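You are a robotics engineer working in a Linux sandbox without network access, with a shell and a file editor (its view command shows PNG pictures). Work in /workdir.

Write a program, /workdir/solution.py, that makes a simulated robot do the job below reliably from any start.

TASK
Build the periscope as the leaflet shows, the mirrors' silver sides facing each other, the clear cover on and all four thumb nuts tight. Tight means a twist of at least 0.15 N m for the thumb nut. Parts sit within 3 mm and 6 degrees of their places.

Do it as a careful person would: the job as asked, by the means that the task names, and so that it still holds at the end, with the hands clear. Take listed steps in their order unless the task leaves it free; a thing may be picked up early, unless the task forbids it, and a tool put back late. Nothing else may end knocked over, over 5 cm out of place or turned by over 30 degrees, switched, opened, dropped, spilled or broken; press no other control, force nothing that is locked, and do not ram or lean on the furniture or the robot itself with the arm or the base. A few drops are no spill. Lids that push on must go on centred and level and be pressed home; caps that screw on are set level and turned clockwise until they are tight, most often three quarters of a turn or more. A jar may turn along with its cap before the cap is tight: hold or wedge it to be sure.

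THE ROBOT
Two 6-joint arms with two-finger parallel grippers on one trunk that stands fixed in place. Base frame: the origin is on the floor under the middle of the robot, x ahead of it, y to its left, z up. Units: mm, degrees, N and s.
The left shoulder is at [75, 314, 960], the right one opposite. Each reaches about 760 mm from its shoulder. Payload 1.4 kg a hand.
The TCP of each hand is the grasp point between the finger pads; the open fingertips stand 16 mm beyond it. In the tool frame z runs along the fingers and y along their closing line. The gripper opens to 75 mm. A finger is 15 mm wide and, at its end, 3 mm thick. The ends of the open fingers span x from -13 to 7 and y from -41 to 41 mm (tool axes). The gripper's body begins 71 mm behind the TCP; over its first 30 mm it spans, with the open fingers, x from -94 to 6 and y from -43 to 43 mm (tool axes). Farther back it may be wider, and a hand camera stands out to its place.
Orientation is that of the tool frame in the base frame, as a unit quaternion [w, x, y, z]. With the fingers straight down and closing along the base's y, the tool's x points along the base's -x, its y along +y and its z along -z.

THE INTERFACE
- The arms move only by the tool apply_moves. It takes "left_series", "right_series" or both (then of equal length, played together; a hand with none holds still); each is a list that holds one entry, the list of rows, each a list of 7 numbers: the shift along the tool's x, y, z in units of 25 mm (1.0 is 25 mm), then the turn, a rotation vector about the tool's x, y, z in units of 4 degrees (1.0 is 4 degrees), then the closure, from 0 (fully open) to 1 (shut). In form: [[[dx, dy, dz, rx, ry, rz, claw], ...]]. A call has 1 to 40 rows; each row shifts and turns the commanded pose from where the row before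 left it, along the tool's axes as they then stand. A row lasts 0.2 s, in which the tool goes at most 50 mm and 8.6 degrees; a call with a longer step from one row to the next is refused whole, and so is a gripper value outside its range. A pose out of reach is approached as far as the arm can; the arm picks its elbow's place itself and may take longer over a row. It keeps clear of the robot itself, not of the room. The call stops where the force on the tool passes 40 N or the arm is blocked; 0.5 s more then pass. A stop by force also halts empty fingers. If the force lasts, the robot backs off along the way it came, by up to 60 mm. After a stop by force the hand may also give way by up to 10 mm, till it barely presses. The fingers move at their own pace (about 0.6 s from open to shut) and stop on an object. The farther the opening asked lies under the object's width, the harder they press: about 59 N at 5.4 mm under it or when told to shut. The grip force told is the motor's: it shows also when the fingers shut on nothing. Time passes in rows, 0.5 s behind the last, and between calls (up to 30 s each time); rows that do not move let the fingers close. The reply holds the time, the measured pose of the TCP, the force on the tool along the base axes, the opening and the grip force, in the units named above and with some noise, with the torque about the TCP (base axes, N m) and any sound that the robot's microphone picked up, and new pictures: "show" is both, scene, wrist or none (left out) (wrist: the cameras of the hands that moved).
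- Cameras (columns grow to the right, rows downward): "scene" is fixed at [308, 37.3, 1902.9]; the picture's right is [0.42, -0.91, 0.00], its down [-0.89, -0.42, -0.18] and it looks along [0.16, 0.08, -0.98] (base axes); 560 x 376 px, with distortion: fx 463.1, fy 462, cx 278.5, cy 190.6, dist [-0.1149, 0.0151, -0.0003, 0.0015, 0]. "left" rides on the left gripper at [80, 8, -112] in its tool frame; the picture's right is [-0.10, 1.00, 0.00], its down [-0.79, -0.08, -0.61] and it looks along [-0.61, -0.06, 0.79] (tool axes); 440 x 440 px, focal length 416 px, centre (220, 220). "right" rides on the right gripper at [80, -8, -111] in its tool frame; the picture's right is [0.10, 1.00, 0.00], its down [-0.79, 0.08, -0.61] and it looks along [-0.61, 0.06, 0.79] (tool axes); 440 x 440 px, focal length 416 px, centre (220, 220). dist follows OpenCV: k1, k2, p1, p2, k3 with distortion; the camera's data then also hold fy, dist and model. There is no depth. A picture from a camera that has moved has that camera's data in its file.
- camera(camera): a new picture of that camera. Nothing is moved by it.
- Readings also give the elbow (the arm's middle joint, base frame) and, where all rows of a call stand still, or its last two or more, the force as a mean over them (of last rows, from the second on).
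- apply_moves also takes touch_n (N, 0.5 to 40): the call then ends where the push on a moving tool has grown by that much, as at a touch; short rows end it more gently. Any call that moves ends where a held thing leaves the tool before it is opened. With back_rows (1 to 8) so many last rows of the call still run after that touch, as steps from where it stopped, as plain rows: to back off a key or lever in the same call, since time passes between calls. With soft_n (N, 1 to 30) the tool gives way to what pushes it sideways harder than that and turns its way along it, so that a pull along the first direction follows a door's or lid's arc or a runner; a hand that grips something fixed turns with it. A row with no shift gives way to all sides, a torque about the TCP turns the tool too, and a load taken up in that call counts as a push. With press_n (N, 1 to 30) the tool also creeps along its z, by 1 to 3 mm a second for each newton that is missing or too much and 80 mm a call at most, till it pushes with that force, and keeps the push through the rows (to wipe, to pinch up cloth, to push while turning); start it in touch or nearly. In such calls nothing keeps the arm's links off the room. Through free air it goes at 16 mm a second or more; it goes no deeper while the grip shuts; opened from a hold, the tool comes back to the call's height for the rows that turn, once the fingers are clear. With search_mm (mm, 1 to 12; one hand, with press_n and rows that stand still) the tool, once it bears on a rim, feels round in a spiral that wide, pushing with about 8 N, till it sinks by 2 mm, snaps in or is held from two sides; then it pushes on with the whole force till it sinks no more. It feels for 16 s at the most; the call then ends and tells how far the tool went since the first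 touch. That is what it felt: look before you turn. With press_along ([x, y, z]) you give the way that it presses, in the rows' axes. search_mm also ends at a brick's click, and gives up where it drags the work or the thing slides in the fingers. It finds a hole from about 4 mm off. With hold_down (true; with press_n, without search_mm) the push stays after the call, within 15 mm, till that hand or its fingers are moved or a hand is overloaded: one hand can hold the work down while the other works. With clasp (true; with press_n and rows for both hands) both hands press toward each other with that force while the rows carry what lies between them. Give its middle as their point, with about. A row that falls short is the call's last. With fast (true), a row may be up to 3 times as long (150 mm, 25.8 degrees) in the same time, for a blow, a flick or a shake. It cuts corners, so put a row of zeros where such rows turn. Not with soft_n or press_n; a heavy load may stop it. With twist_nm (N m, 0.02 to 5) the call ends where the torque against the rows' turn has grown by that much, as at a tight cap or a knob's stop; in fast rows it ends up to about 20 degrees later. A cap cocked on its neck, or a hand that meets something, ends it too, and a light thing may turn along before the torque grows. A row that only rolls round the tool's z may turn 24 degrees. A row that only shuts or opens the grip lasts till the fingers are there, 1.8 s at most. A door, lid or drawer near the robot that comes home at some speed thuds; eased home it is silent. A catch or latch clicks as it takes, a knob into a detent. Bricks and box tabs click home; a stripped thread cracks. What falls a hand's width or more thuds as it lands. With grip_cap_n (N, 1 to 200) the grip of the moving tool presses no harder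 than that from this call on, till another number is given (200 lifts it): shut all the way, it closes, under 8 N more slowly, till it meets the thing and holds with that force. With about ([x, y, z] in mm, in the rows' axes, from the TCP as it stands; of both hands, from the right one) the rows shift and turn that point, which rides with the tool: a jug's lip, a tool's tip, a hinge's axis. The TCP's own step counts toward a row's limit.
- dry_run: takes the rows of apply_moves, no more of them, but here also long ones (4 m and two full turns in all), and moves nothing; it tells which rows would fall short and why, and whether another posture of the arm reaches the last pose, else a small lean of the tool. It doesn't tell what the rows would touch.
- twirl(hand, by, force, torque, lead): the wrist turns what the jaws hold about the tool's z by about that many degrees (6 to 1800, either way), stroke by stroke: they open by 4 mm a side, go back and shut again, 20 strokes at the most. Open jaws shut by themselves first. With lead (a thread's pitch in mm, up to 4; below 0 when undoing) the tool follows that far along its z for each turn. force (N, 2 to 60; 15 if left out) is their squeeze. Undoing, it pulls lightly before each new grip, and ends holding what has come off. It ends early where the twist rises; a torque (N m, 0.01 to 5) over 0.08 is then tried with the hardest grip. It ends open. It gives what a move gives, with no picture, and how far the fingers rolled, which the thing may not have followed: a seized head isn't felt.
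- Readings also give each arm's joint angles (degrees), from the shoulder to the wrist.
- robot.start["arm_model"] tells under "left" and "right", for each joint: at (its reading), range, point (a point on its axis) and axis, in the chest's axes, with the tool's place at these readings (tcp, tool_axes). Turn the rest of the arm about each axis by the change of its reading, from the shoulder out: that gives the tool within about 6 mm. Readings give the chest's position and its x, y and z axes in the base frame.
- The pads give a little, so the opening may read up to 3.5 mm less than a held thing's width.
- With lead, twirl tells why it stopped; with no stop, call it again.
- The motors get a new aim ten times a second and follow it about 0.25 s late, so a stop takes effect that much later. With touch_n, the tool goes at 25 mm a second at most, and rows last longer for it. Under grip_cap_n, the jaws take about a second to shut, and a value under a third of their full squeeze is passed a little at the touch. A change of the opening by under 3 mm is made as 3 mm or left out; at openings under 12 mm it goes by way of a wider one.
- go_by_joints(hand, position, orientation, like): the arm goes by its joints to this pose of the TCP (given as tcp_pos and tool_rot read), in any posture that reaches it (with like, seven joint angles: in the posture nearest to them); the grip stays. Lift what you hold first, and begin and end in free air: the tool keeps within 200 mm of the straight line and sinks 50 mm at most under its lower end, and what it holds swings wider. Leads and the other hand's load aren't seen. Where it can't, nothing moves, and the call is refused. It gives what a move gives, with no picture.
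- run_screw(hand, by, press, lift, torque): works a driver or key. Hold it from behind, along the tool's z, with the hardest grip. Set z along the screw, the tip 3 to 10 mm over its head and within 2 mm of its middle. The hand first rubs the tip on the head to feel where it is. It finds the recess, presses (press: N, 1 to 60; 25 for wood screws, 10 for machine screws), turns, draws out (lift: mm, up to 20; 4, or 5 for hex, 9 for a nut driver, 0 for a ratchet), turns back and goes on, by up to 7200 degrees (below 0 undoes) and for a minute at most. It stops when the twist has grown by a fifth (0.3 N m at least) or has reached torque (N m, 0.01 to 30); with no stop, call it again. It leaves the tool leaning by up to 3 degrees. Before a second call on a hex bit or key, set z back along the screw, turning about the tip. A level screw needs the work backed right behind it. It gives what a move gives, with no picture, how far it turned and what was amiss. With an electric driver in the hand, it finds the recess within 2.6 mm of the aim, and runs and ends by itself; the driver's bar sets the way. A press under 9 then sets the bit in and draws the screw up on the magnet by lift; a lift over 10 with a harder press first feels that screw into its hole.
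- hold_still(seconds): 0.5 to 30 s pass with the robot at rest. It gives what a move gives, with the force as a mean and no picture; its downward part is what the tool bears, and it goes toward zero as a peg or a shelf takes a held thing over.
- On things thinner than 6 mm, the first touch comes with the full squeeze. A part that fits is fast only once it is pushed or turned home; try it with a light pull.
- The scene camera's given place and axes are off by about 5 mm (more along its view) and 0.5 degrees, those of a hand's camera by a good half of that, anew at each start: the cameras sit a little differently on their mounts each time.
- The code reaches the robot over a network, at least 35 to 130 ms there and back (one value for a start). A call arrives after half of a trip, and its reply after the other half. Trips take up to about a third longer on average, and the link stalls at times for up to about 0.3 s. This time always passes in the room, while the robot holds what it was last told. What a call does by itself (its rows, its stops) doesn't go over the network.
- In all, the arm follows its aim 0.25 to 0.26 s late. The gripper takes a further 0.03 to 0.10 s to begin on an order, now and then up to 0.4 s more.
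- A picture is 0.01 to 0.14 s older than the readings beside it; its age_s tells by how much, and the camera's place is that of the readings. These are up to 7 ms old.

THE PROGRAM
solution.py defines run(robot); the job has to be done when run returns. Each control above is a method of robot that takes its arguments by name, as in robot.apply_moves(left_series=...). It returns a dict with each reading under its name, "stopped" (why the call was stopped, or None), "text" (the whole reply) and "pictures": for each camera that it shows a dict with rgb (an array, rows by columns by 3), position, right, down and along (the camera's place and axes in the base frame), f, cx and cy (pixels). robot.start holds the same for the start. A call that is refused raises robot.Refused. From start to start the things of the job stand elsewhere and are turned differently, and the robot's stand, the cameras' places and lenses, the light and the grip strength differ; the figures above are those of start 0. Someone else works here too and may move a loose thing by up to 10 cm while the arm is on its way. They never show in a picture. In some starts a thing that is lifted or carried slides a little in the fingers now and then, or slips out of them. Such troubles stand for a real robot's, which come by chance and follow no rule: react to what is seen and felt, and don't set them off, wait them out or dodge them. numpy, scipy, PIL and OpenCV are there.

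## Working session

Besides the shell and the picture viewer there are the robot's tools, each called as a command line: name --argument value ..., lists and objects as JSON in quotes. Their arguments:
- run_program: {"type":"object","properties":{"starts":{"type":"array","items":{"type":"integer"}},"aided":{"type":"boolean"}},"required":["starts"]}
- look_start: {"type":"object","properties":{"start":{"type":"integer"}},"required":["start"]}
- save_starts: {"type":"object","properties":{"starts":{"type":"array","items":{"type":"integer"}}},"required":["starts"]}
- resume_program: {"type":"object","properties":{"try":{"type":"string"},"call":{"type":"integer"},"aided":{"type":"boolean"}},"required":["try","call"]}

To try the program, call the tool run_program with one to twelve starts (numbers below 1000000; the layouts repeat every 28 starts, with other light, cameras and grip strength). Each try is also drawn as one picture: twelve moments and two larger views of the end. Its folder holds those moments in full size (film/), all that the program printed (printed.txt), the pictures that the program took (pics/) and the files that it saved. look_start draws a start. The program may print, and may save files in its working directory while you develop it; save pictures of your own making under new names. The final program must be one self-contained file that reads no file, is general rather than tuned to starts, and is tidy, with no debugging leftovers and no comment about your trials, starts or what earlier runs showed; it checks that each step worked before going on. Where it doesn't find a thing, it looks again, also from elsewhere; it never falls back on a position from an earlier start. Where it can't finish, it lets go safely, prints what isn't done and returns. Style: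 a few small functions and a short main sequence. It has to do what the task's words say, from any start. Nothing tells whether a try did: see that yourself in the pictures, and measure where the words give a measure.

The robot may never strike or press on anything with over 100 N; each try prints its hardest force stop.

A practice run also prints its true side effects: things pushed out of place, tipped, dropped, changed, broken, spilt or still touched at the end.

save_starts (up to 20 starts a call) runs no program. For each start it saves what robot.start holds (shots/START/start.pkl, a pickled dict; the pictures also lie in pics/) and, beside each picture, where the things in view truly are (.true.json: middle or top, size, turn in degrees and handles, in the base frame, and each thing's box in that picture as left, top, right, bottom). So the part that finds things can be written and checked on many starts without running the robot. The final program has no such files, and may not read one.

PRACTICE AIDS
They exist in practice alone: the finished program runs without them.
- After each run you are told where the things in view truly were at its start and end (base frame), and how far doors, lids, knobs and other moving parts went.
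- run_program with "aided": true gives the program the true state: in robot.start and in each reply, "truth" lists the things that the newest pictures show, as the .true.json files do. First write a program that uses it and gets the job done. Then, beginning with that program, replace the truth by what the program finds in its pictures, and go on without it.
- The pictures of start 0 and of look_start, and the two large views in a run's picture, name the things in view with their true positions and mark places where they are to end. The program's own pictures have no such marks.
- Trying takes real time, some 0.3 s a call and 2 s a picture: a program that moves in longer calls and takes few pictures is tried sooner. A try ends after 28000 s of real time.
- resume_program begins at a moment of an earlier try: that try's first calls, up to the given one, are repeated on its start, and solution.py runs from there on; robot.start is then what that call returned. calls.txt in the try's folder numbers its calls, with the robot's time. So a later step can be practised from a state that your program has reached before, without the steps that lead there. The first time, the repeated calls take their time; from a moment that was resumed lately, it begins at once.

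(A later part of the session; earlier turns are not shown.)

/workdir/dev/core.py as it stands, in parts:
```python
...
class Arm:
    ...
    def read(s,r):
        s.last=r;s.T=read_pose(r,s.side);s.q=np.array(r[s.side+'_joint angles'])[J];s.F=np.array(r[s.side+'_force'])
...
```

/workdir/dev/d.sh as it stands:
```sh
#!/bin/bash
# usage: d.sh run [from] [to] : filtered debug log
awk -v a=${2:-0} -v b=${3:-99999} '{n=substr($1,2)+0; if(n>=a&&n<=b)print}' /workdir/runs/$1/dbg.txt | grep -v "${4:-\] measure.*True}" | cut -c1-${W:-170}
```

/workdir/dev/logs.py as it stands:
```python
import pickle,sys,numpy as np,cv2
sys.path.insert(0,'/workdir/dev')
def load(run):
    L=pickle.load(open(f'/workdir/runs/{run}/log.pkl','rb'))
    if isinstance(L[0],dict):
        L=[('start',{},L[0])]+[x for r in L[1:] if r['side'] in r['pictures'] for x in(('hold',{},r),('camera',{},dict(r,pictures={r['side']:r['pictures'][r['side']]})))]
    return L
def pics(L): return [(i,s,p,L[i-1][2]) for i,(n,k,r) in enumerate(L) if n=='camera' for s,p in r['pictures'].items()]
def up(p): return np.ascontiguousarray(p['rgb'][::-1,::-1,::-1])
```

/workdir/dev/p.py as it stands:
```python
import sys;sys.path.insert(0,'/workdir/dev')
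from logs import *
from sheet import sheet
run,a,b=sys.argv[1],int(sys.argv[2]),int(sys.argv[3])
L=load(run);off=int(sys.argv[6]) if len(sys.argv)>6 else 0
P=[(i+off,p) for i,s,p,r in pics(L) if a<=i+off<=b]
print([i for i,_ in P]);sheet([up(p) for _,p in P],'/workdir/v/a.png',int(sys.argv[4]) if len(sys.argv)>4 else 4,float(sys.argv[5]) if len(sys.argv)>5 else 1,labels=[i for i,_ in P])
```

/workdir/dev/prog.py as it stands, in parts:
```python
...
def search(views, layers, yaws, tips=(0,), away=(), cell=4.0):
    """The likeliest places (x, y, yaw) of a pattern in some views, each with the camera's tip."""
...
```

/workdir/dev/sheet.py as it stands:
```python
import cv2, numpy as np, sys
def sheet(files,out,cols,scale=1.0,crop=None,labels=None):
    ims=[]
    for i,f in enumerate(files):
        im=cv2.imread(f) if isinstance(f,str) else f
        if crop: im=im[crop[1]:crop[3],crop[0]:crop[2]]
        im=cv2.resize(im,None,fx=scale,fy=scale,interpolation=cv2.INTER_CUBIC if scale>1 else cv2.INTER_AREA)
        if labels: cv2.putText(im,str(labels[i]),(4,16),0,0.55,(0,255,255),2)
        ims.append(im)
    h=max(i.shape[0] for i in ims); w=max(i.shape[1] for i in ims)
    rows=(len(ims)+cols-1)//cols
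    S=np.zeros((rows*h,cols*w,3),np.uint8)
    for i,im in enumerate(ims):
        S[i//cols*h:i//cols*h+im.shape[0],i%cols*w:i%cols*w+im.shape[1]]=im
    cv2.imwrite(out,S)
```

View /workdir/v/a.png

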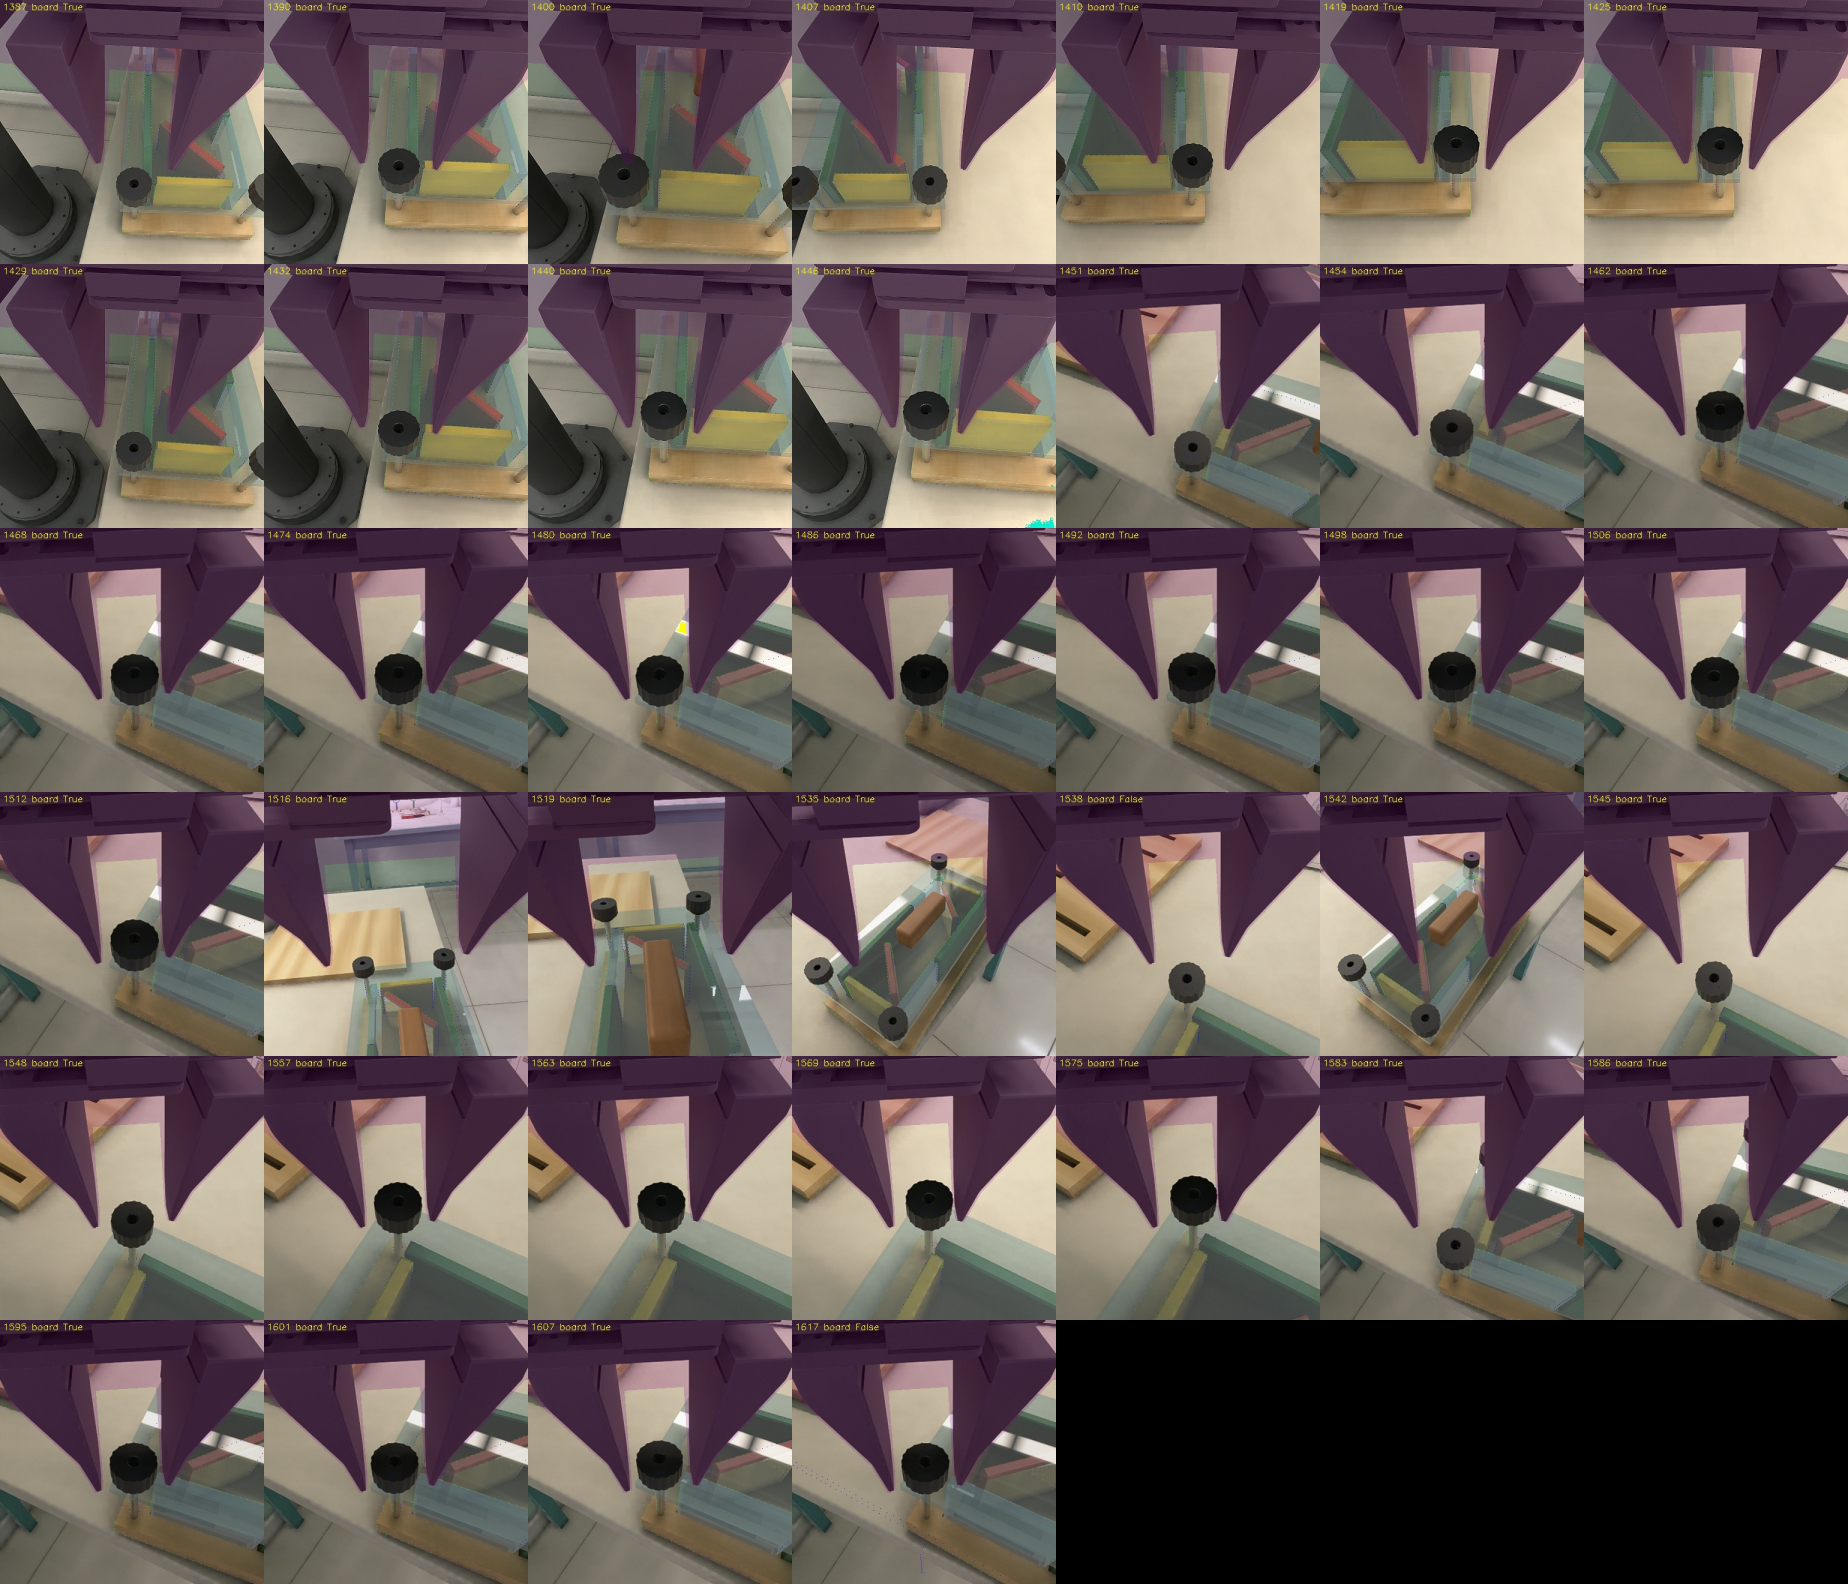

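```bash
cd /workdir; W=150 dev/d.sh 017_start10 1271 1701 "zzz" | grep "stroke\|DONE" | cut -c1-120; sed -n 1,40p dev/n4.py | cut -c1-160; ls -t dev | head -20
```

```text
[1271] DONE thumb nut 4
[1284] stroke 21 [-0.55 -0.2  -0.33 -0.15  0.26  0.93] 24.5 [0.06, -0.35, 0.06] [ 3.2 -0.4  1.8]
[1290] stroke 21 [-0.65  0.09 -0.32  0.1   0.25  1.03] 24.8 [0.09, -0.21, 0.04] [3.2 0.3 1.8]
[1296] stroke 20 [-0.18 -0.56  0.69 -0.23 -0.15 -1.73] 24.5 [-0.11, 0.15, 0.0] [-2.9 -0.5  0.1]
[1302] stroke 1 [-1.07 -0.78 -2.27 -0.1   0.32  2.67] 25.2 [0.02, -0.24, -0.07] [2.4 1.6 1.7]
[1308] stroke 1 [-0.79 -1.38 -2.18 -0.13  0.16  2.35] 24.8 [-0.07, -0.09, -0.14] [4.6 1.6 0.7]
[1313] DONE tightening a thumb nut
[1349] stroke 21 [-0.21  0.85 -0.04 -0.33 -0.26  0.16] 24.5 [-0.03, -0.01, 0.02] [5.1 1.4 3.6]
[1355] stroke 21 [-0.83  0.47 -1.43 -0.23 -0.32  0.42] 24.8 [-0.13, 0.23, 0.09] [7.1 1.4 2.4]
[1361] stroke 21 [-0.15  0.69 -0.57 -0.39 -0.12  0.67] 24.8 [0.08, -0.17, 0.04] [5.  0.1 4.7]
[1367] stroke 21 [-0.33  1.01 -0.59 -0.39 -0.13  1.03] 24.5 [-0.01, 0.01, 0.12] [4.7 0.8 4.1]
[1373] stroke 6 [ 1.01  0.49  0.48 -0.38 -0.43  3.08] 25.2 [-0.06, -0.19, -0.09] [4.9 3.3 2.1]
[1379] stroke 2 [-0.19 -1.4  -1.68 -0.41  0.21  2.67] 24.8 [0.03, 0.16, -0.15] [7.1 3.4 1.2]
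[1384] DONE tightening a thumb nut
[1396] stroke 19 [ 2.62 -4.92 -4.19 -1.28 -0.78 -0.09] 0.0 [-0.01, -0.03, -0.01] [-1.1 -0.2  0.2]
[1415] stroke 1 [ 0.49  0.28 -0.77  0.06 -0.14 -0.48] 24.5 [-0.07, 0.25, -0.2] [5.3 3.1 2.6]
[1421] stroke 1 [-0.53 -1.54 -2.28 -0.4   0.24 -2.76] 24.5 [0.08, 0.32, -0.19] [5.7 3.4 2.5]
[1426] DONE tightening a thumb nut
[1436] stroke 1 [ 0.   -0.32 -0.83  0.02  0.05 -0.4 ] 24.5 [-0.05, -0.11, -0.12] [2.9 2.1 1.9]
[1442] stroke 1 [-0.29 -0.61 -1.55 -0.37  0.31 -0.74] 24.5 [-0.04, -0.19, -0.14] [2.7 2.6 1.9]
[1447] DONE tightening a thumb nut
[1458] stroke 17 [-1.48 -2.5  -1.27 -0.75  0.01 -0.15] 24.5 [-0.02, 0.0, 0.0] [-3.1  3.  -0.2]
[1464] stroke 3 [-1.34 -1.25 -0.32 -0.34  0.37 -1.52] 24.5 [0.01, 0.0, -0.01] [3.9 0.  2.3]
[1470] stroke 1 [-1.08 -0.59 -1.68  0.05  0.18  2.9 ] 24.8 [0.02, 0.01, -0.01] [ 3.2 -1.7  1. ]
[1476] stroke 0 [-1.52 -0.68 -0.43 -0.32  0.21 -2.49] 24.8 [0.01, 0.0, 0.01] [ 3.9 -2.1  1.8]
[1482] stroke 0 [-0.84 -0.39 -1.26  0.08  0.1  -1.87] 24.5 [-0.02, 0.02, 0.02] [ 2.7 -1.   3.3]
[1488] stroke 0 [ 0.56 -0.77 -2.27  0.01 -0.04 -1.87] 24.5 [0.03, 0.03, -0.01] [ 4.9 -2.6  1.9]
[1494] stroke 0 [-0.45 -0.48 -1.56  0.01 -0.04 -1.87] 24.5 [-0.01, -0.01, -0.01] [ 3.8 -2.4  1.6]
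[1502] stroke 0 [-0.91  0.   -0.03 -0.42  0.15 -3.07] 24.5 [-0.02, 0.01, 0.0] [ 3.6 -1.8  2.2]
[1508] stroke 1 [-0.31 -0.21 -1.43  0.12  0.28  0.41] 24.5 [0.0, -0.04, -0.02] [ 2.4 -0.6  2.1]
[1513] DONE tightening a thumb nut
[1553] stroke 21 [-0.33 -1.64 -0.9  -0.47  0.3   0.93] 24.5 [0.01, 0.01, 0.02] [ 3.9 -3.4  5.9]
[1559] stroke 21 [ 0.22 -0.02 -2.59 -0.5  -0.03  0.76] 24.8 [-0.03, 0.0, -0.01] [ 1.9 -1.6  3.6]
[1565] stroke 5 [ 0.35 -1.77 -2.45 -0.39  0.14 -1.43] 24.8 [0.01, 0.01, -0.03] [1.  0.5 0.4]
[1571] stroke 1 [ 1.76 -1.55 -1.73 -0.22 -0.15 -0.11] 24.8 [-0.02, 0.0, -0.01] [ 4.6 -1.5  1.2]
[1580] DONE tightening a thumb nut
[1591] stroke 21 [-0.77 -0.67 -1.78 -0.56 -0.28  1.96] 25.2 [-0.04, -0.01, -0.01] [ 2.7 -4.3  5.9]
[1597] stroke 0 [-1.12  0.47 -1.86  0.03  0.02 -2.96] 24.5 [0.0, -0.01, 0.04] [ 3.6 -2.6  1.7]
[1603] stroke 1 [-0.48  0.08 -2.01  0.24  0.06  2.3 ] 24.5 [0.0, 0.0, -0.03] [ 3.3 -2.5  1.9]
[1613] stroke 21 [-0.99 -0.68 -2.47 -0.29 -0.09  1.99] 24.5 [-0.02, -0.02, -0.01] [ 1.8 -2.2  5.1]
[1637] stroke 21 [-1.43 -2.12 -1.67 -0.2  -0.17  2.85] 24.5 [-0.01, 0.0, 0.02] [ 1.2 -3.4  3.7]
[1643] stroke 0 [-0.7  -0.22 -1.53  0.08 -0.09 -1.77] 25.2 [0.0, 0.01, 0.02] [ 3.6 -1.7  1.7]
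[1649] stroke 0 [-0.96 -0.34 -1.75  0.33  0.23 -2.13] 25.2 [0.01, 0.02, 0.03] [ 3.8 -2.4  1.9]
[1654] DONE tightening a thumb nut
[1690] stroke 6 [ 0.25 -1.24 -1.12 -0.56 -0.23  2.81] 24.8 [0.04, 0.01, 0.0] [ 6.1 -2.2  2.3]
[1696] stroke 1 [-0.94 -1.52  1.01 -0.37  0.45 -2.75] 24.5 [-0.01, 0.07, 0.04] [ 6.2 -2.9  2.2]
[1701] DONE tightening a thumb nut
from replay import *
import time
S=stills()
for s,V in S.items():
    Y=lay.layout(s);N=lay.get(Y,'nut');o=[];m=lay.get(Y,'cover board')[0]
    mat=Tray('m',np.r_[m['centre'][:2],m['yaw']+90.],(270,210,12));t0=time.time()
    for k,t in enumerate(N):
        W=V[10+2*k:12+2*k];p=np.array(t['centre'],float)
        sp=dark_spots(W[1])
        if not sp: o.append((t['tilt'],'nospot'));continue
        q=min(sp,key=lambda q:norm(W[1].ground(q,p[2])-p));be=off_tray(mat,p)
        T=find_nut(W,q,[752]*int(be<12)+[740]*int(be>-12)) if norm(W[1].ground(q,p[2])-p)<30 else None
        o.append((t['tilt'],None if T is None else (int(np.degrees(np.arccos(min(1,T[2,2])))),int(bearing(T[:3,2])) if t['tilt']%180 else 0,float(round(T[2,3]-2
    print(s,o,'%.1f'%(time.time()-t0))
u4.py
u3.py
prog.py
u2.py
u1.py
p.py
h3.py
s.py
n.sh
k2.py
q7.py
q6.py
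q5.py
q2.py
q4.py
q3.py
ed.py
q1.py
k2.out
e6p.py
```

```bash
cd /workdir; for r in 017_start3 017_start21; do echo == $r; W=135 dev/d.sh $r $(grep "DONE the cover" runs/$r/dbg.txt | tr -d '[]' | cut -d' ' -f1) 9999 "zzz" | grep "stroke\|DONE\|nut height\|FAILED\|route" | awk '/stroke/{printf "s%s ",$3;next} /nut height/{gsub(/[\[\]]/," ");printf "h%.1f ",$6;next} {print "| "$0}' | cut -c1-260| head -40; done; cat dev/e6.py; grep -l "twist" dev/e*.py; ls runs | tr '\n' ' '
```

```text
== 017_start3
| [429] DONE the cover
h71.7 s21 s21 s21 s21 h70.3 s21 s21 s21 s21 h68.7 s21 s21 s21 s21 h67.3 s21 h66.7 | [554] DONE thumb nut 1
h73.4 s21 s21 s21 s21 h71.5 s21 s21 s21 s21 h70.6 s21 s21 s21 s21 h68.8 s21 s21 s21 s21 h68.1 s11 s2 s21 | [711] FAILED fit_nut () the nut does not go down, or the board has moved
h67.3 s21 | [736] FAILED fit_nut () the nut does not go down, or the board has moved
| [761] FAILED fit_nut () the board is not where the arm can work on it
| [784] FAILED fit_nut () the board is not where the arm can work on it
| [807] FAILED fit_nut () the board is not where the arm can work on it
== 017_start21
| [441] DONE the cover
h72.5 s21 s21 s21 s21 h72.6 s21 s9 s21 s21 h70.8 s1 s21 s21 s21 h70.2 s21 s21 s21 s21 h68.2 s21 s9 s8 | [588] FAILED fit_nut () the nut does not go down, or the board has moved
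| [613] FAILED fit_nut () the board is not where the arm can work on it
| [636] FAILED fit_nut () the board is not where the arm can work on it
| [659] FAILED fit_nut () the board is not where the arm can work on it
| [682] FAILED fit_nut () the board is not where the arm can work on it
def main(robot):
    bench, steps = restore(robot, STATE)
    for _ in range(COUNT):
        if not steps or not attempt(bench, *steps[0][1:]): break
        say('DONE', steps.pop(0)[0]); keep(bench, steps)
run=guarded(main)
dev/e1.py
dev/e3.py
002_start1 004_start0 005_start12 005_start23 005_start7 006_start12 007_start0 007_start1 007_start10 007_start16 007_start18 007_start19 007_start21 007_start25 007_start26 007_start4 007_start8 007_start9 008_start7 009_start7 010_start7 011_start7 012_start7 013_start0 013_start26 013_start7 014_start0 014_start7 014_start9 015_start0 016_start0 016_start1 016_start10 016_start14 016_start2 016_start21 016_start23 016_start26 016_start3 016_start4 016_start7 016_start9 017_start0 017_start10 017_start2 017_start21 017_start3 
```

```bash
cd /workdir; W=150 dev/d.sh 017_start10 1617 1654 "zzz\|  !"; awk '$1>1585&&$1<1650' runs/017_start10/calls2.txt | cut -c1-165; python dev/p.py 017_start10 1600 1650 4 1
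```

```text
[1617] measure l board False [10, 95] [424.54 -56.85  92.71] d [0. 0. 0.] local 
[1617] FAILED tighten_nut () the nut does not go down, or the board has moved
[1624] measure l board False [50, 134] [424.54 -56.85  92.71] d [0. 0. 0.] local 
[1628] measure l board True [24, 339] [412.05 -60.13  86.24] d [-12.49  -3.28  -6.48] local [-0.07 -0.51  1.03 -0.15  0.02 -0.  ]
[1631] measure l board True [80, 133] [412.42 -59.47  86.37] d [0.37 0.66 0.13] local [ 0.31  0.4   0.3  -0.    0.02  0.11]
[1634] measure l board True [74, 107] [412.53 -59.37  86.44] d [0.11 0.1  0.07] local [ 0.14  0.06  0.59 -0.05  0.04  0.09]
[1634] nut height [119.36  49.53  66.08] 0.9736842105263158 [370.53  62.89] [412.53 -59.37  86.44]
[1637] stroke 21 [-1.43 -2.12 -1.67 -0.2  -0.17  2.85] 24.5 [-0.01, 0.0, 0.02] [ 1.2 -3.4  3.7]
[1641] measure l board True [55, 84] [413.59 -58.4   86.6 ] d [1.05 0.97 0.16] local [ 0.05  0.06  0.32 -0.02  0.06  0.02]
[1641] nut height [119.38  49.48  66.6 ] 0.9324324324324325 [371.35  63.77] [413.59 -58.4   86.6 ]
[1643] stroke 0 [-0.7  -0.22 -1.53  0.08 -0.09 -1.77] 25.2 [0.0, 0.01, 0.02] [ 3.6 -1.7  1.7]
[1647] measure l board True [53, 86] [413.69 -58.72  86.36] d [ 0.1  -0.33 -0.24] local [-0.07 -0.04  0.18 -0.01  0.05 -0.01]
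[1647] nut height [119.29  49.48  66.92] 0.972972972972973 [371.88  63.44] [413.69 -58.72  86.36]
[1649] stroke 0 [-0.96 -0.34 -1.75  0.33  0.23 -2.13] 25.2 [0.01, 0.02, 0.03] [ 3.8 -2.4  1.9]
[1653] measure l board True [55, 86] [414.11 -58.21  86.53] d [0.43 0.51 0.17] local [-0.02  0.02  0.25 -0.01  0.05  0.01]
[1653] nut height [119.21  49.49  66.82] 0.9054054054054054 [371.95  63.8 ] [414.11 -58.21  86.53]
[1654] DONE tightening a thumb nut
[1654] TIME 2486.5 2443.2 real 4852 cpu 66
[1654] route board 2 [414.11 -58.21  86.53] [414.11 -58.21  92.53]
1587 2391.4 apply_moves l {} [365.3, 57.3, 836.5] F [-0.5, 0.2, 0.9] M [0.02, 0.0, 0.01] op 39.8 0.1  
1588 2392.1 apply_moves l {} [367.5, 56.3, 834.1] F [-3.5, 2.9, 0.0] M [0.0, 0.01, 0.03] op 39.8 0.1  
1589 2392.9 apply_moves l {} [366.3, 56.5, 833.7] F [0.9, -0.2, 1.3] M [0.03, 0.02, 0.02] op 39.8 0.1  
1590 2394.7 apply_moves l {'grip_cap_n': 25} [366.2, 56.7, 833.7] F [-0.4, 0.4, 0.5] M [-0.18, -0.17, 0.05] op 24.5 26.2  
1591 2400.0 apply_moves l {'twist_nm': 0.2} [365.1, 57.5, 835.0] F [2.7, -4.3, 5.9] M [-0.02, 0.18, 0.3] op 25.2 26.1  
1592 2401.4 apply_moves l {'grip_cap_n': 200} [365.1, 57.6, 835.2] F [0.8, 0.4, -0.1] M [0.01, -0.01, -0.04] op 36.0 0.1  
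1593 2406.4 apply_moves l {} [364.7, 57.2, 831.9] F [4.3, -2.9, -0.7] M [0.03, 0.03, -0.03] op 36.0 0.0  
1596 2409.1 apply_moves l {'grip_cap_n': 25} [365.0, 57.3, 832.3] F [-4.6, 2.7, -0.9] M [-0.19, -0.2, 0.01] op 24.5 25.6  
1597 2410.3 apply_moves l {'twist_nm': 0.2} [365.3, 56.8, 832.3] F [3.6, -2.6, 1.7] M [0.1, 0.05, -0.23] op 24.5 26.2 stopped in row 3 (left hand): the torque grew b
1598 2411.4 apply_moves l {'grip_cap_n': 200} [364.8, 56.7, 831.5] F [2.0, -0.6, 0.1] M [-0.02, 0.02, -0.03] op 35.7 0.1  
1599 2412.2 apply_moves l {} [365.9, 56.3, 832.4] F [2.0, -2.3, -1.8] M [-0.04, -0.04, -0.02] op 35.7 0.0  
1602 2414.9 apply_moves l {'grip_cap_n': 25} [365.4, 55.9, 832.4] F [-2.8, 1.3, -0.1] M [-0.29, -0.19, -0.03] op 24.8 25.5  
1603 2416.2 apply_moves l {'twist_nm': 0.2} [365.9, 56.4, 832.2] F [3.3, -2.5, 1.9] M [0.11, 0.03, -0.19] op 24.5 24.7 stopped in row 4 (left hand): the torque grew 
1604 2417.3 apply_moves l {'grip_cap_n': 200} [365.2, 56.3, 831.5] F [2.4, -1.0, 0.3] M [0.01, 0.02, -0.07] op 35.4 0.1  
1605 2418.4 apply_moves l {} [364.7, 55.9, 832.8] F [-1.0, -0.2, -0.4] M [0.0, -0.03, -0.03] op 35.4 0.0  
1608 2420.3 apply_moves l {} [369.6, 58.4, 834.4] F [-2.5, 1.8, -0.9] M [-0.01, -0.01, -0.02] op 35.4 0.1  
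1609 2421.1 apply_moves l {} [369.9, 58.6, 834.0] F [-3.6, 1.7, 0.5] M [0.03, 0.02, 0.05] op 35.4 0.1  
1610 2421.9 apply_moves l {} [370.4, 57.9, 834.8] F [-2.3, 1.5, 0.6] M [-0.03, -0.01, 0.01] op 35.4 0.1  
1611 2422.6 apply_moves l {} [370.7, 58.4, 834.5] F [-2.5, 0.9, -0.2] M [0.0, 0.0, 0.05] op 35.4 0.1  
1612 2424.2 apply_moves l {'grip_cap_n': 25} [369.9, 58.8, 834.3] F [-0.2, -0.3, 2.0] M [-0.14, -0.12, -0.04] op 24.5 25.9  
1613 2429.2 apply_moves l {'twist_nm': 0.2} [368.9, 59.7, 834.3] F [1.8, -2.2, 5.1] M [-0.16, 0.0, 0.34] op 24.5 22.4  
1614 2430.7 apply_moves l {'grip_cap_n': 200} [369.0, 59.7, 834.6] F [0.3, 1.3, 0.3] M [0.0, 0.05, -0.04] op 35.7 0.1  
1615 2435.7 apply_moves l {} [369.2, 60.6, 831.8] F [3.9, -2.0, -0.3] M [0.04, 0.05, -0.05] op 35.7 0.1  
1618 2439.2 apply_moves l {'grip_cap_n': 200} [368.8, 60.8, 831.9] F [2.5, -1.7, -0.2] M [0.02, 0.0, -0.01] op 49.6 0.1  
1619 2440.7 apply_moves l {} [369.1, 60.8, 909.5] F [-0.1, 0.3, -1.2] M [-0.03, -0.03, -0.03] op 49.6 0.1  
1620 2441.9 apply_moves l {'grip_cap_n': 200} [369.2, 60.7, 910.2] F [-0.2, 0.2, -0.9] M [0.02, -0.03, -0.07] op 74.5 0.0  
1621 2443.2 apply_moves r {'grip_cap_n': 200} [213.1, -351.3, 994.4] F [-0.8, -0.8, -0.6] M [-0.04, -0.02, 0.0] op 75.1 0.1  
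1622 2444.2 apply_moves l {} [372.1, 58.2, 881.8] F [-1.8, 0.8, 0.8] M [0.02, -0.01, -0.03] op 39.4 0.1  
1625 2446.9 apply_moves l {} [371.6, 59.4, 934.1] F [-0.3, -0.1, -1.1] M [0.03, 0.01, -0.01] op 39.4 0.1  
1626 2449.7 apply_moves l {} [340.4, 41.2, 948.5] F [-2.5, 2.6, -1.3] M [0.02, -0.02, 0.04] op 39.4 0.1  
1629 2454.7 apply_moves l {} [371.0, 59.6, 880.8] F [1.9, -1.3, 1.5] M [0.02, -0.01, -0.05] op 39.4 0.1  
1632 2457.1 apply_moves l {} [372.8, 61.3, 851.2] F [0.3, -0.1, 2.0] M [0.01, 0.02, 0.04] op 39.4 0.0  
1635 2459.2 apply_moves l {} [371.8, 61.9, 835.3] F [-4.7, 2.5, 0.5] M [-0.01, -0.02, -0.01] op 39.4 0.1  
1636 2461.0 apply_moves l {'grip_cap_n': 25} [371.8, 61.7, 835.4] F [3.0, -1.9, 1.6] M [-0.04, 0.06, -0.01] op 25.2 26.2  
1637 2466.0 apply_moves l {'twist_nm': 0.2} [369.7, 61.1, 835.7] F [1.2, -3.4, 3.7] M [-0.16, -0.1, 0.36] op 24.5 23.7  
1638 2467.1 apply_moves l {'grip_cap_n': 200} [369.9, 62.3, 833.6] F [1.6, -0.8, 0.0] M [-0.05, 0.02, 0.07] op 36.4 0.1  
1639 2472.1 apply_moves l {} [370.4, 61.9, 833.0] F [3.6, -1.7, -1.6] M [0.04, 0.02, -0.03] op 36.4 0.1  
1642 2474.9 apply_moves l {'grip_cap_n': 25} [370.8, 62.1, 833.1] F [2.8, -1.1, -1.0] M [-0.16, -0.01, -0.05] op 25.2 25.8  
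1643 2476.0 apply_moves l {'twist_nm': 0.2} [371.1, 61.2, 833.2] F [3.6, -1.7, 1.7] M [-0.01, 0.07, -0.16] op 25.2 26.1 stopped in row 3 (left hand): the torque grew
1644 2477.1 apply_moves l {'grip_cap_n': 200} [371.2, 61.4, 833.0] F [1.8, -2.0, 0.9] M [-0.02, -0.01, 0.01] op 36.0 0.0  
1645 2477.9 apply_moves l {} [371.1, 61.1, 832.9] F [2.9, -1.8, -0.4] M [-0.01, 0.0, -0.01] op 36.0 0.0  
1648 2480.7 apply_moves l {'grip_cap_n': 25} [370.9, 61.3, 833.2] F [-0.7, 0.6, 0.7] M [0.08, -0.02, -0.01] op 25.2 25.6  
1649 2481.8 apply_moves l {'twist_nm': 0.2} [370.8, 61.1, 833.0] F [3.8, -2.4, 1.9] M [0.1, 0.1, -0.28] op 25.2 25.5 stopped in row 3 (left hand): the torque grew by
[1601, 1607, 1617, 1624, 1628, 1631, 1634, 1641, 1647]
```

View /workdir/v/a.png

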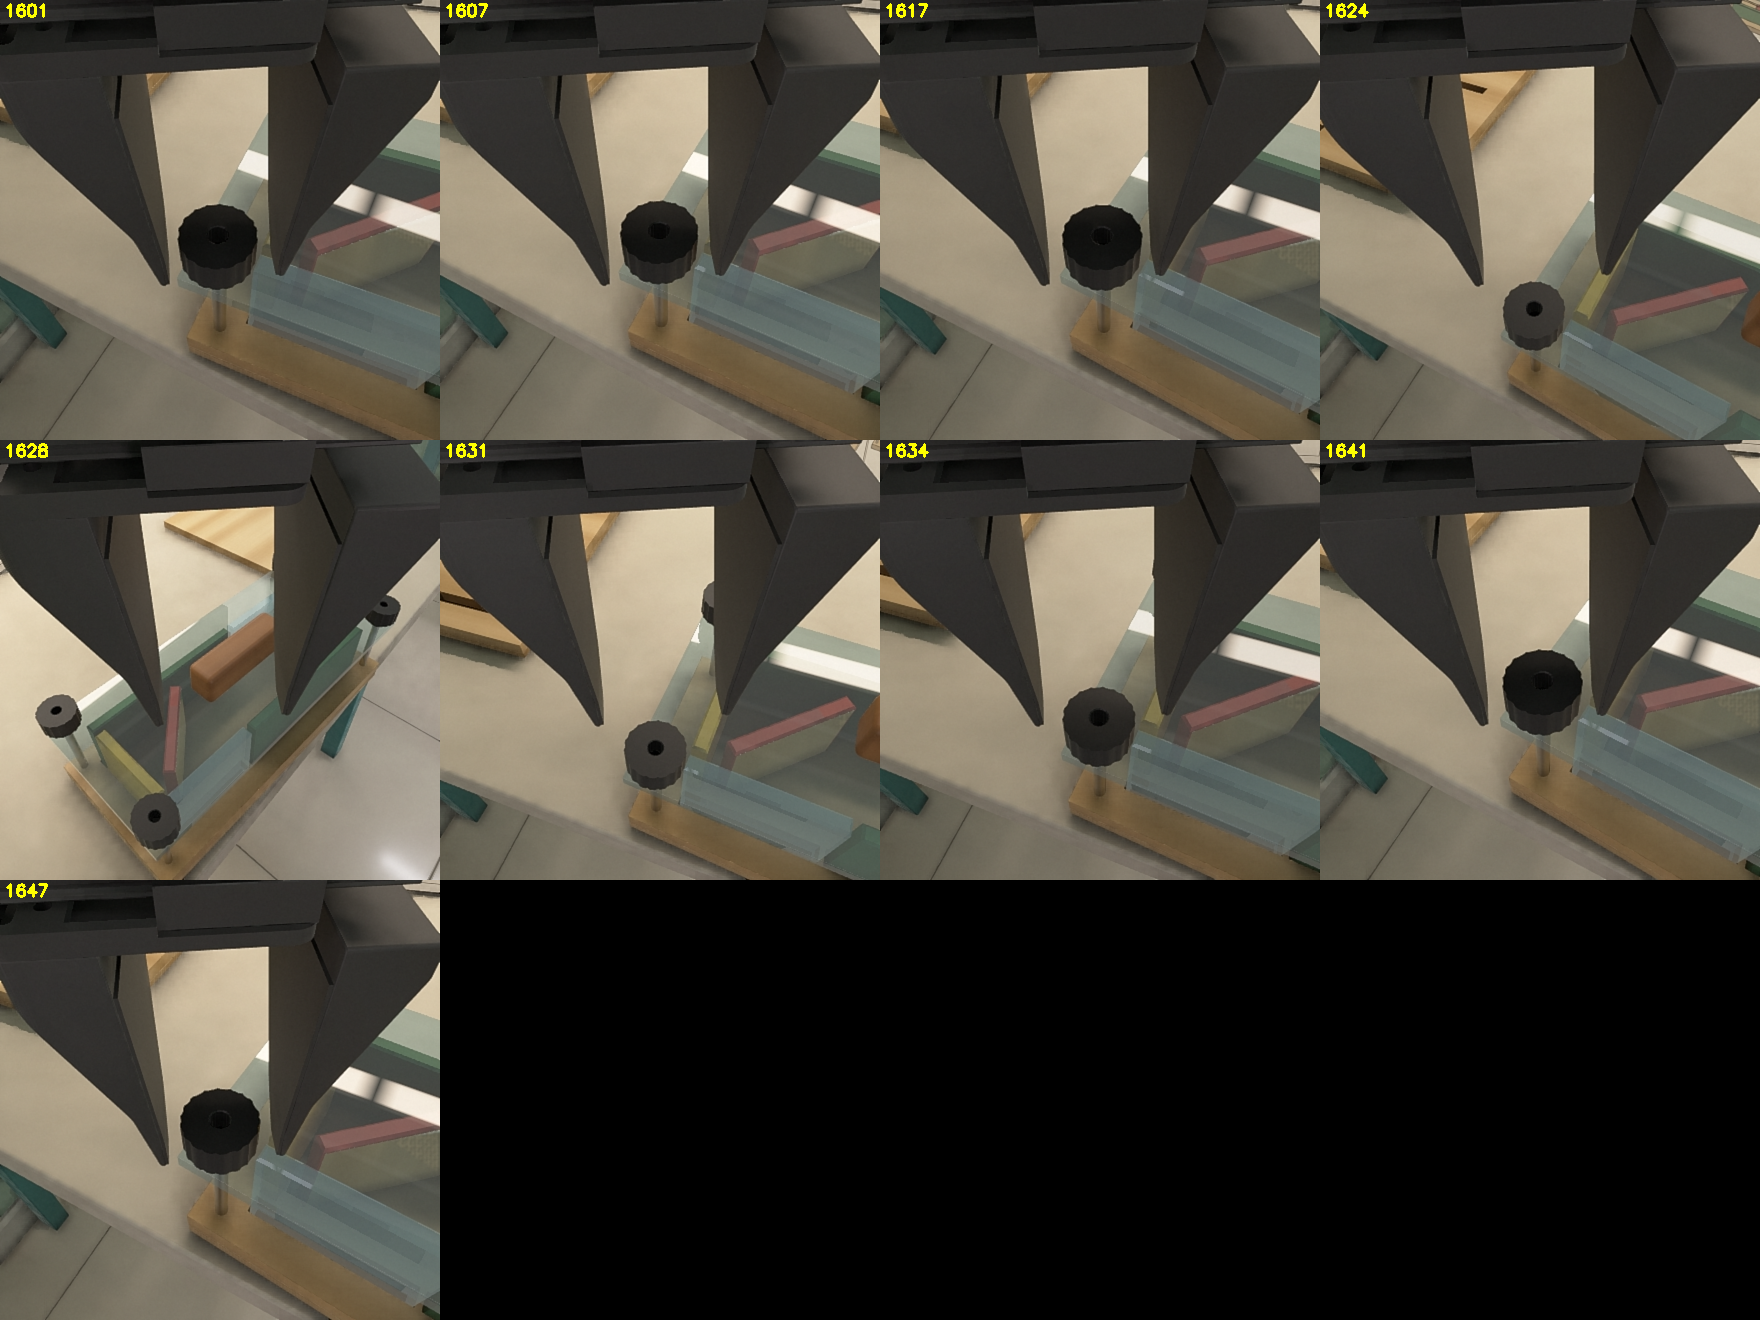

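```bash
cd /workdir; cat > dev/h4.py <<'E'
import sys,re,glob,numpy as np
np.set_printoptions(precision=2,suppress=True,linewidth=250)
for d in sorted(glob.glob('/workdir/runs/01[3-7]_*')):
    try: L=open(d+'/calls2.txt').read().split('\n')
    except: continue
    o=[]
    for a,l,c,e in zip(L,L[1:],L[2:],L[3:]):
        if 'twist_nm' in l:
            g=lambda l:eval(re.search(r' M (\[.*?\])',l)[1])[2]
            o.append('%s%d%s'%(l.split()[3].replace('r',''),round(100*g(l)),'!' if 'stopped' in l else ''))
    if o: print(d[-12:],' '.join(o)[:420])
E
python dev/h4.py
```

```text
s/015_start0 9 2 6 6 3 10 7 2 8 3 6 8 1 4 3 8 13 4! -7! 1! 4! 2!
s/016_start0 7 8 7 5 3 3 3 6 3 5 1 3 6 7 4 8 10 28 34 3! -6!
s/016_start1 6 6 9 2 7 9 2 6 5 4 7 5 6 4 8 24 -2! -3!
/016_start21 5 11 10 4 9 5 4 5 3 8 7 6 4 7 8 2 2! 9 -4! -6! 30 -3! -2!
/016_start23 6 2 4 1 8 7 5 9 5 3 3 4 7 7 6 11 -2! 0! -7! 6 6 8 6 0 5 6 5 1 4 8 5 8 7 7 7 8 19 -13! -9! -9!
s/016_start7 2 7 6 5 0 5 5 6 6 5 5 3 7 6 4 10 -5! 5! -4! 6 3 0 7 6 4 5 6 8 7 10 2 4 9 5 5 9 9 -2! -6! 0!
s/016_start9 5 7 7 3 2 7 3 5 10 4 6 1 5 9 3 7 18 13 4! 0!
/017_start10 7 7 9 4 3 4 5 4 6 7 7 6 3 9 5 5 4 10 7 8 8 8 7 4 5 5 6 3 4 2 5 3 7 8 4 8 5 4 8 2 3 9 4 6 4 5 6 6 7 4 6 4 0! -7! -14! 2 9 4 12 -9! -15! -1! -20! -19! -12! -14! l-5! l-10! l-14! l-6! l-10! l-17! l-11! l-11! l-10! l3 l1 l-6! l-11! l30 l-23! l-19! l34 l36 l-16! l-28! l-6! l-14!
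s/017_start2 1 8 6 1 3 1 6 8 9 5 9 9 8 4 10 1 7 4 5 4 5 -2 4 4 -1 5 5 3 1 13 8 9 6 5 2 6 0 3
/017_start21 2 5 4 7 5 1! 6 4 -3! 4 9 9 5 6 8 10 22 2! 2!
s/017_start3 6 5 7 6 2 8 4 4 6 4 6 6 7 5 7 7 4 6 6 7 4 7 8 5 1 4 8 4 11 2! 4! 4! 33
```

```bash
cd /workdir; cat dev/k2.py; tail -30 dev/k2.out | cut -c1-200
```

```text
from replay import *
import time
P.TALK=0
def sim(s):
    t0=time.time()
    r=R();r.start=pickle.load(open(f'/workdir/shots/{s}/start.pkl','rb'));b=Bench(r);L=lay.layout(s);log=[]
    for tray,n,o in ((b.board,'grooved',OFF[0]),(b.rack,'rack',OFF[1]),(b.mat,'cover board',90)):
        t=lay.get(L,n)[0];tray.place[:]=*t['centre'][:2],wrap(t['yaw']+o,180)
    t=lay.get(L,'periscope cover')[0];b.cover=shift(*t['centre'][:2],752)@turn(z=t['yaw']+OFF[2])
    b.mirror_turned={6:False,7:True}
    def drag(bench,tray,places):
        poses, options = level(places, tray.top), []
        for arm, (T, width, opening) in product((bench.left, bench.right), handholds(tray)):
            room = np.minimum.accumulate(arm.room(poses @ T, raised(poses @ T, 20)))
            count = int((room > 3).sum())
            options.append(((count, min(room[count - 1], 10)), arm, T, width, opening))
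        (count, _), arm, T, width, opening = max(options, key=lambda option: option[0])
        if count < 2: raise Failed(f"the {tray.name} is out of reach")
        d=places[count-1]-tray.place;log.append('%s%s(%d,%d,%d)L%d'%(tray.name[0],arm.side[0],*d,round(-np.degrees(np.arcsin(T[2,0])))))
        tray.place+=d
        if tray is b.rack: b.pulled+=d
    P.drag=drag
    try:
        for g in range(8):
            if g==4: put_rack_back(b)
            slot,_,_=plan_part(b,g);b.rack.filled[slot]=False;b.board.filled[g]=True
        log.append('|');bring(b,b.board,lambda *at: can_cover(b,*at));b.board.covered=True;log.append('|')
        st=list(STUDS)
        while st: st.remove(reach_stud(b,st,[b.right])[1])
        log.append('|');turns={s:0 for s in STUDS}
        for _ in range(8):
            a,stud=reach_stud(b,[(x, y) for x, y in STUDS if turns[x, y] <= min(turns[x, -y], 1)],(b.left,b.right));turns[stud]+=1;log.append(a.side[0]+str(STUDS.index(stud)))
    except Failed as e: log.append('FAILED '+str(e))
    print(s,*log,b.pulled.round(),b.board.place.round(),'%.0fs'%(time.time()-t0),flush=True)
OFF=[0,90,0]
for s in sys.argv[1:]: sim(int(s))
0 bl(-80,-40,18)L0 rl(-30,0,0)L0 rl(-50,0,-6)L0 rl(80,0,6)L0 | | bl(-50,-40,-138)L0 bl(0,-60,96)L10 [0. 0. 0.]
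1 bl(-100,10,-36)L10 rl(-30,0,0)L0 rl(30,0,0)L0 | | bl(-60,-90,66)L0 bl(-10,30,-48)L0 [0. 0. 0.]
2 br(-130,30,-42)L30 rl(-30,0,0)L0 rl(30,0,0)L0 | | bl(-60,-100,108)L10 [0. 0. 0.]
3 br(-130,90,-72)L0 | | bl(-50,-50,-24)L0 [0. 0. 0.]
4 bl(-150,110,84)L20 | | bl(-40,-30,-18)L0 [0. 0. 0.]
5 br(-120,50,-66)L20 rl(-30,0,-6)L0 rl(-50,0,12)L0 rl(80,0,-6)L0 | | bl(0,-90,108)L20 [0. 0. 0.]
6 br(-120,50,-54)L10 rl(-30,0,6)L0 rl(30,0,-6)L0 | | bl(-40,-100,-66)L20 [0. 0. 0.]
7 bl(-80,10,-42)L10 | | bl(-90,-40,78)L0 [0. 0. 0.]
8 br(-90,30,-54)L20 rl(-30,0,0)L0 rl(-50,0,6)L0 rl(80,0,-6)L0 | | bl(-20,-60,-114)L10 [0. 0. 0.]
9 br(-150,30,-24)L20 rl(-30,0,0)L0 rl(-50,0,6)L0 rl(80,0,-6)L0 | | bl(-10,-80,114)L10 [0. 0. 0.]
10 bl(-140,100,24)L30 rl(-30,0,0)L0 rl(-50,0,0)L0 rl(80,0,0)L0 | | bl(-20,-70,-108)L10 [0. 0. 0.]
11 bl(-90,10,48)L10 rl(-30,0,0)L0 rl(-50,0,-6)L0 rl(80,0,6)L0 | | bl(-20,-40,-120)L0 bl(0,-70,96)L10 [0. 0. 0.]
12 bl(-40,40,-24)L0 | | bl(-80,-40,30)L0 bl(-30,-20,30)L0 [0. 0. 0.]
13 bl(-70,40,-24)L10 rl(-30,0,0)L0 rl(30,0,0)L0 | | bl(-60,-90,72)L0 bl(0,30,-48)L0 [0. 0. 0.]
14 bl(-140,110,30)L30 rl(-30,0,0)L0 rl(-50,0,-6)L0 rl(80,0,6)L0 | | bl(-10,-80,-114)L20 [0. 0. 0.]
15 bl(-60,40,-12)L0 rl(-30,0,0)L0 rl(30,0,0)L0 | | bl(-70,-100,60)L0 bl(0,20,-42)L0 [0. 0. 0.]
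16 bl(-140,0,12)L20 rl(-30,0,0)L0 rl(-50,0,-6)L0 rl(80,0,6)L0 | | bl(-10,-60,-108)L10 [0. 0. 0.]
17 bl(-60,20,36)L0 rl(-30,0,-6)L0 rl(30,0,6)L0 | | bl(-50,-30,-84)L0 bl(0,-50,60)L0 [0. 0. 0.]
18 bl(-50,10,30)L0 rl(-30,0,-6)L0 rl(30,0,6)L0 | | bl(-60,-120,-30)L0 bl(0,10,-48)L0 [0. 0. 0.]
19 br(-140,40,-6)L20 rl(-30,0,0)L0 rl(-50,0,6)L0 rl(80,0,-6)L0 | | bl(-10,-80,114)L10 [0. 0. 0.]
20 bl(-50,20,-18)L0 rl(-30,0,0)L0 rl(30,0,0)L0 | | bl(-50,-90,72)L10 bl(-20,30,-48)L10 [0. 0. 0.]
21 bl(-160,100,90)L30 | | bl(-60,-50,-36)L0 [0. 0. 0.]
22 bl(-150,20,0)L20 rl(-30,0,0)L0 rl(-50,0,6)L0 rl(80,0,-6)L0 | | bl(-20,-90,-108)L10 [0. 0. 0.]
23 bl(-50,30,-6)L0 rl(-30,0,0)L0 rl(30,0,0)L0 | | bl(-60,-80,54)L0 bl(0,20,-48)L0 [0. 0. 0.]
24 bl(-70,50,-42)L10 rl(-30,0,0)L0 rl(30,0,0)L0 | | bl(-60,-90,66)L0 bl(-10,20,-48)L0 [0. 0. 0.]
25 bl(-50,20,-18)L0 rl(-30,0,0)L0 rl(30,0,0)L0 | | bl(-60,-80,54)L0 bl(0,20,-48)L0 [0. 0. 0.]
26 br(-50,0,24)L20 bl(-40,20,-42)L20 bl(-10,0,-6)L20 bl(-10,10,-6)L20 bl(-20,40,-18)L20 rl(-30,0,0)L0 rl(-50,0,6)L0 rl(80,0,-6)L0 | | bl(0,-110,-84)L20 [0. 0. 0.]
27 bl(-150,-10,18)L20 rl(-30,0,0)L0 rl(-50,0,6)L0 rl(80,0,-6)L0 | | bl(-20,-100,-108)L20 [0. 0. 0.]
```

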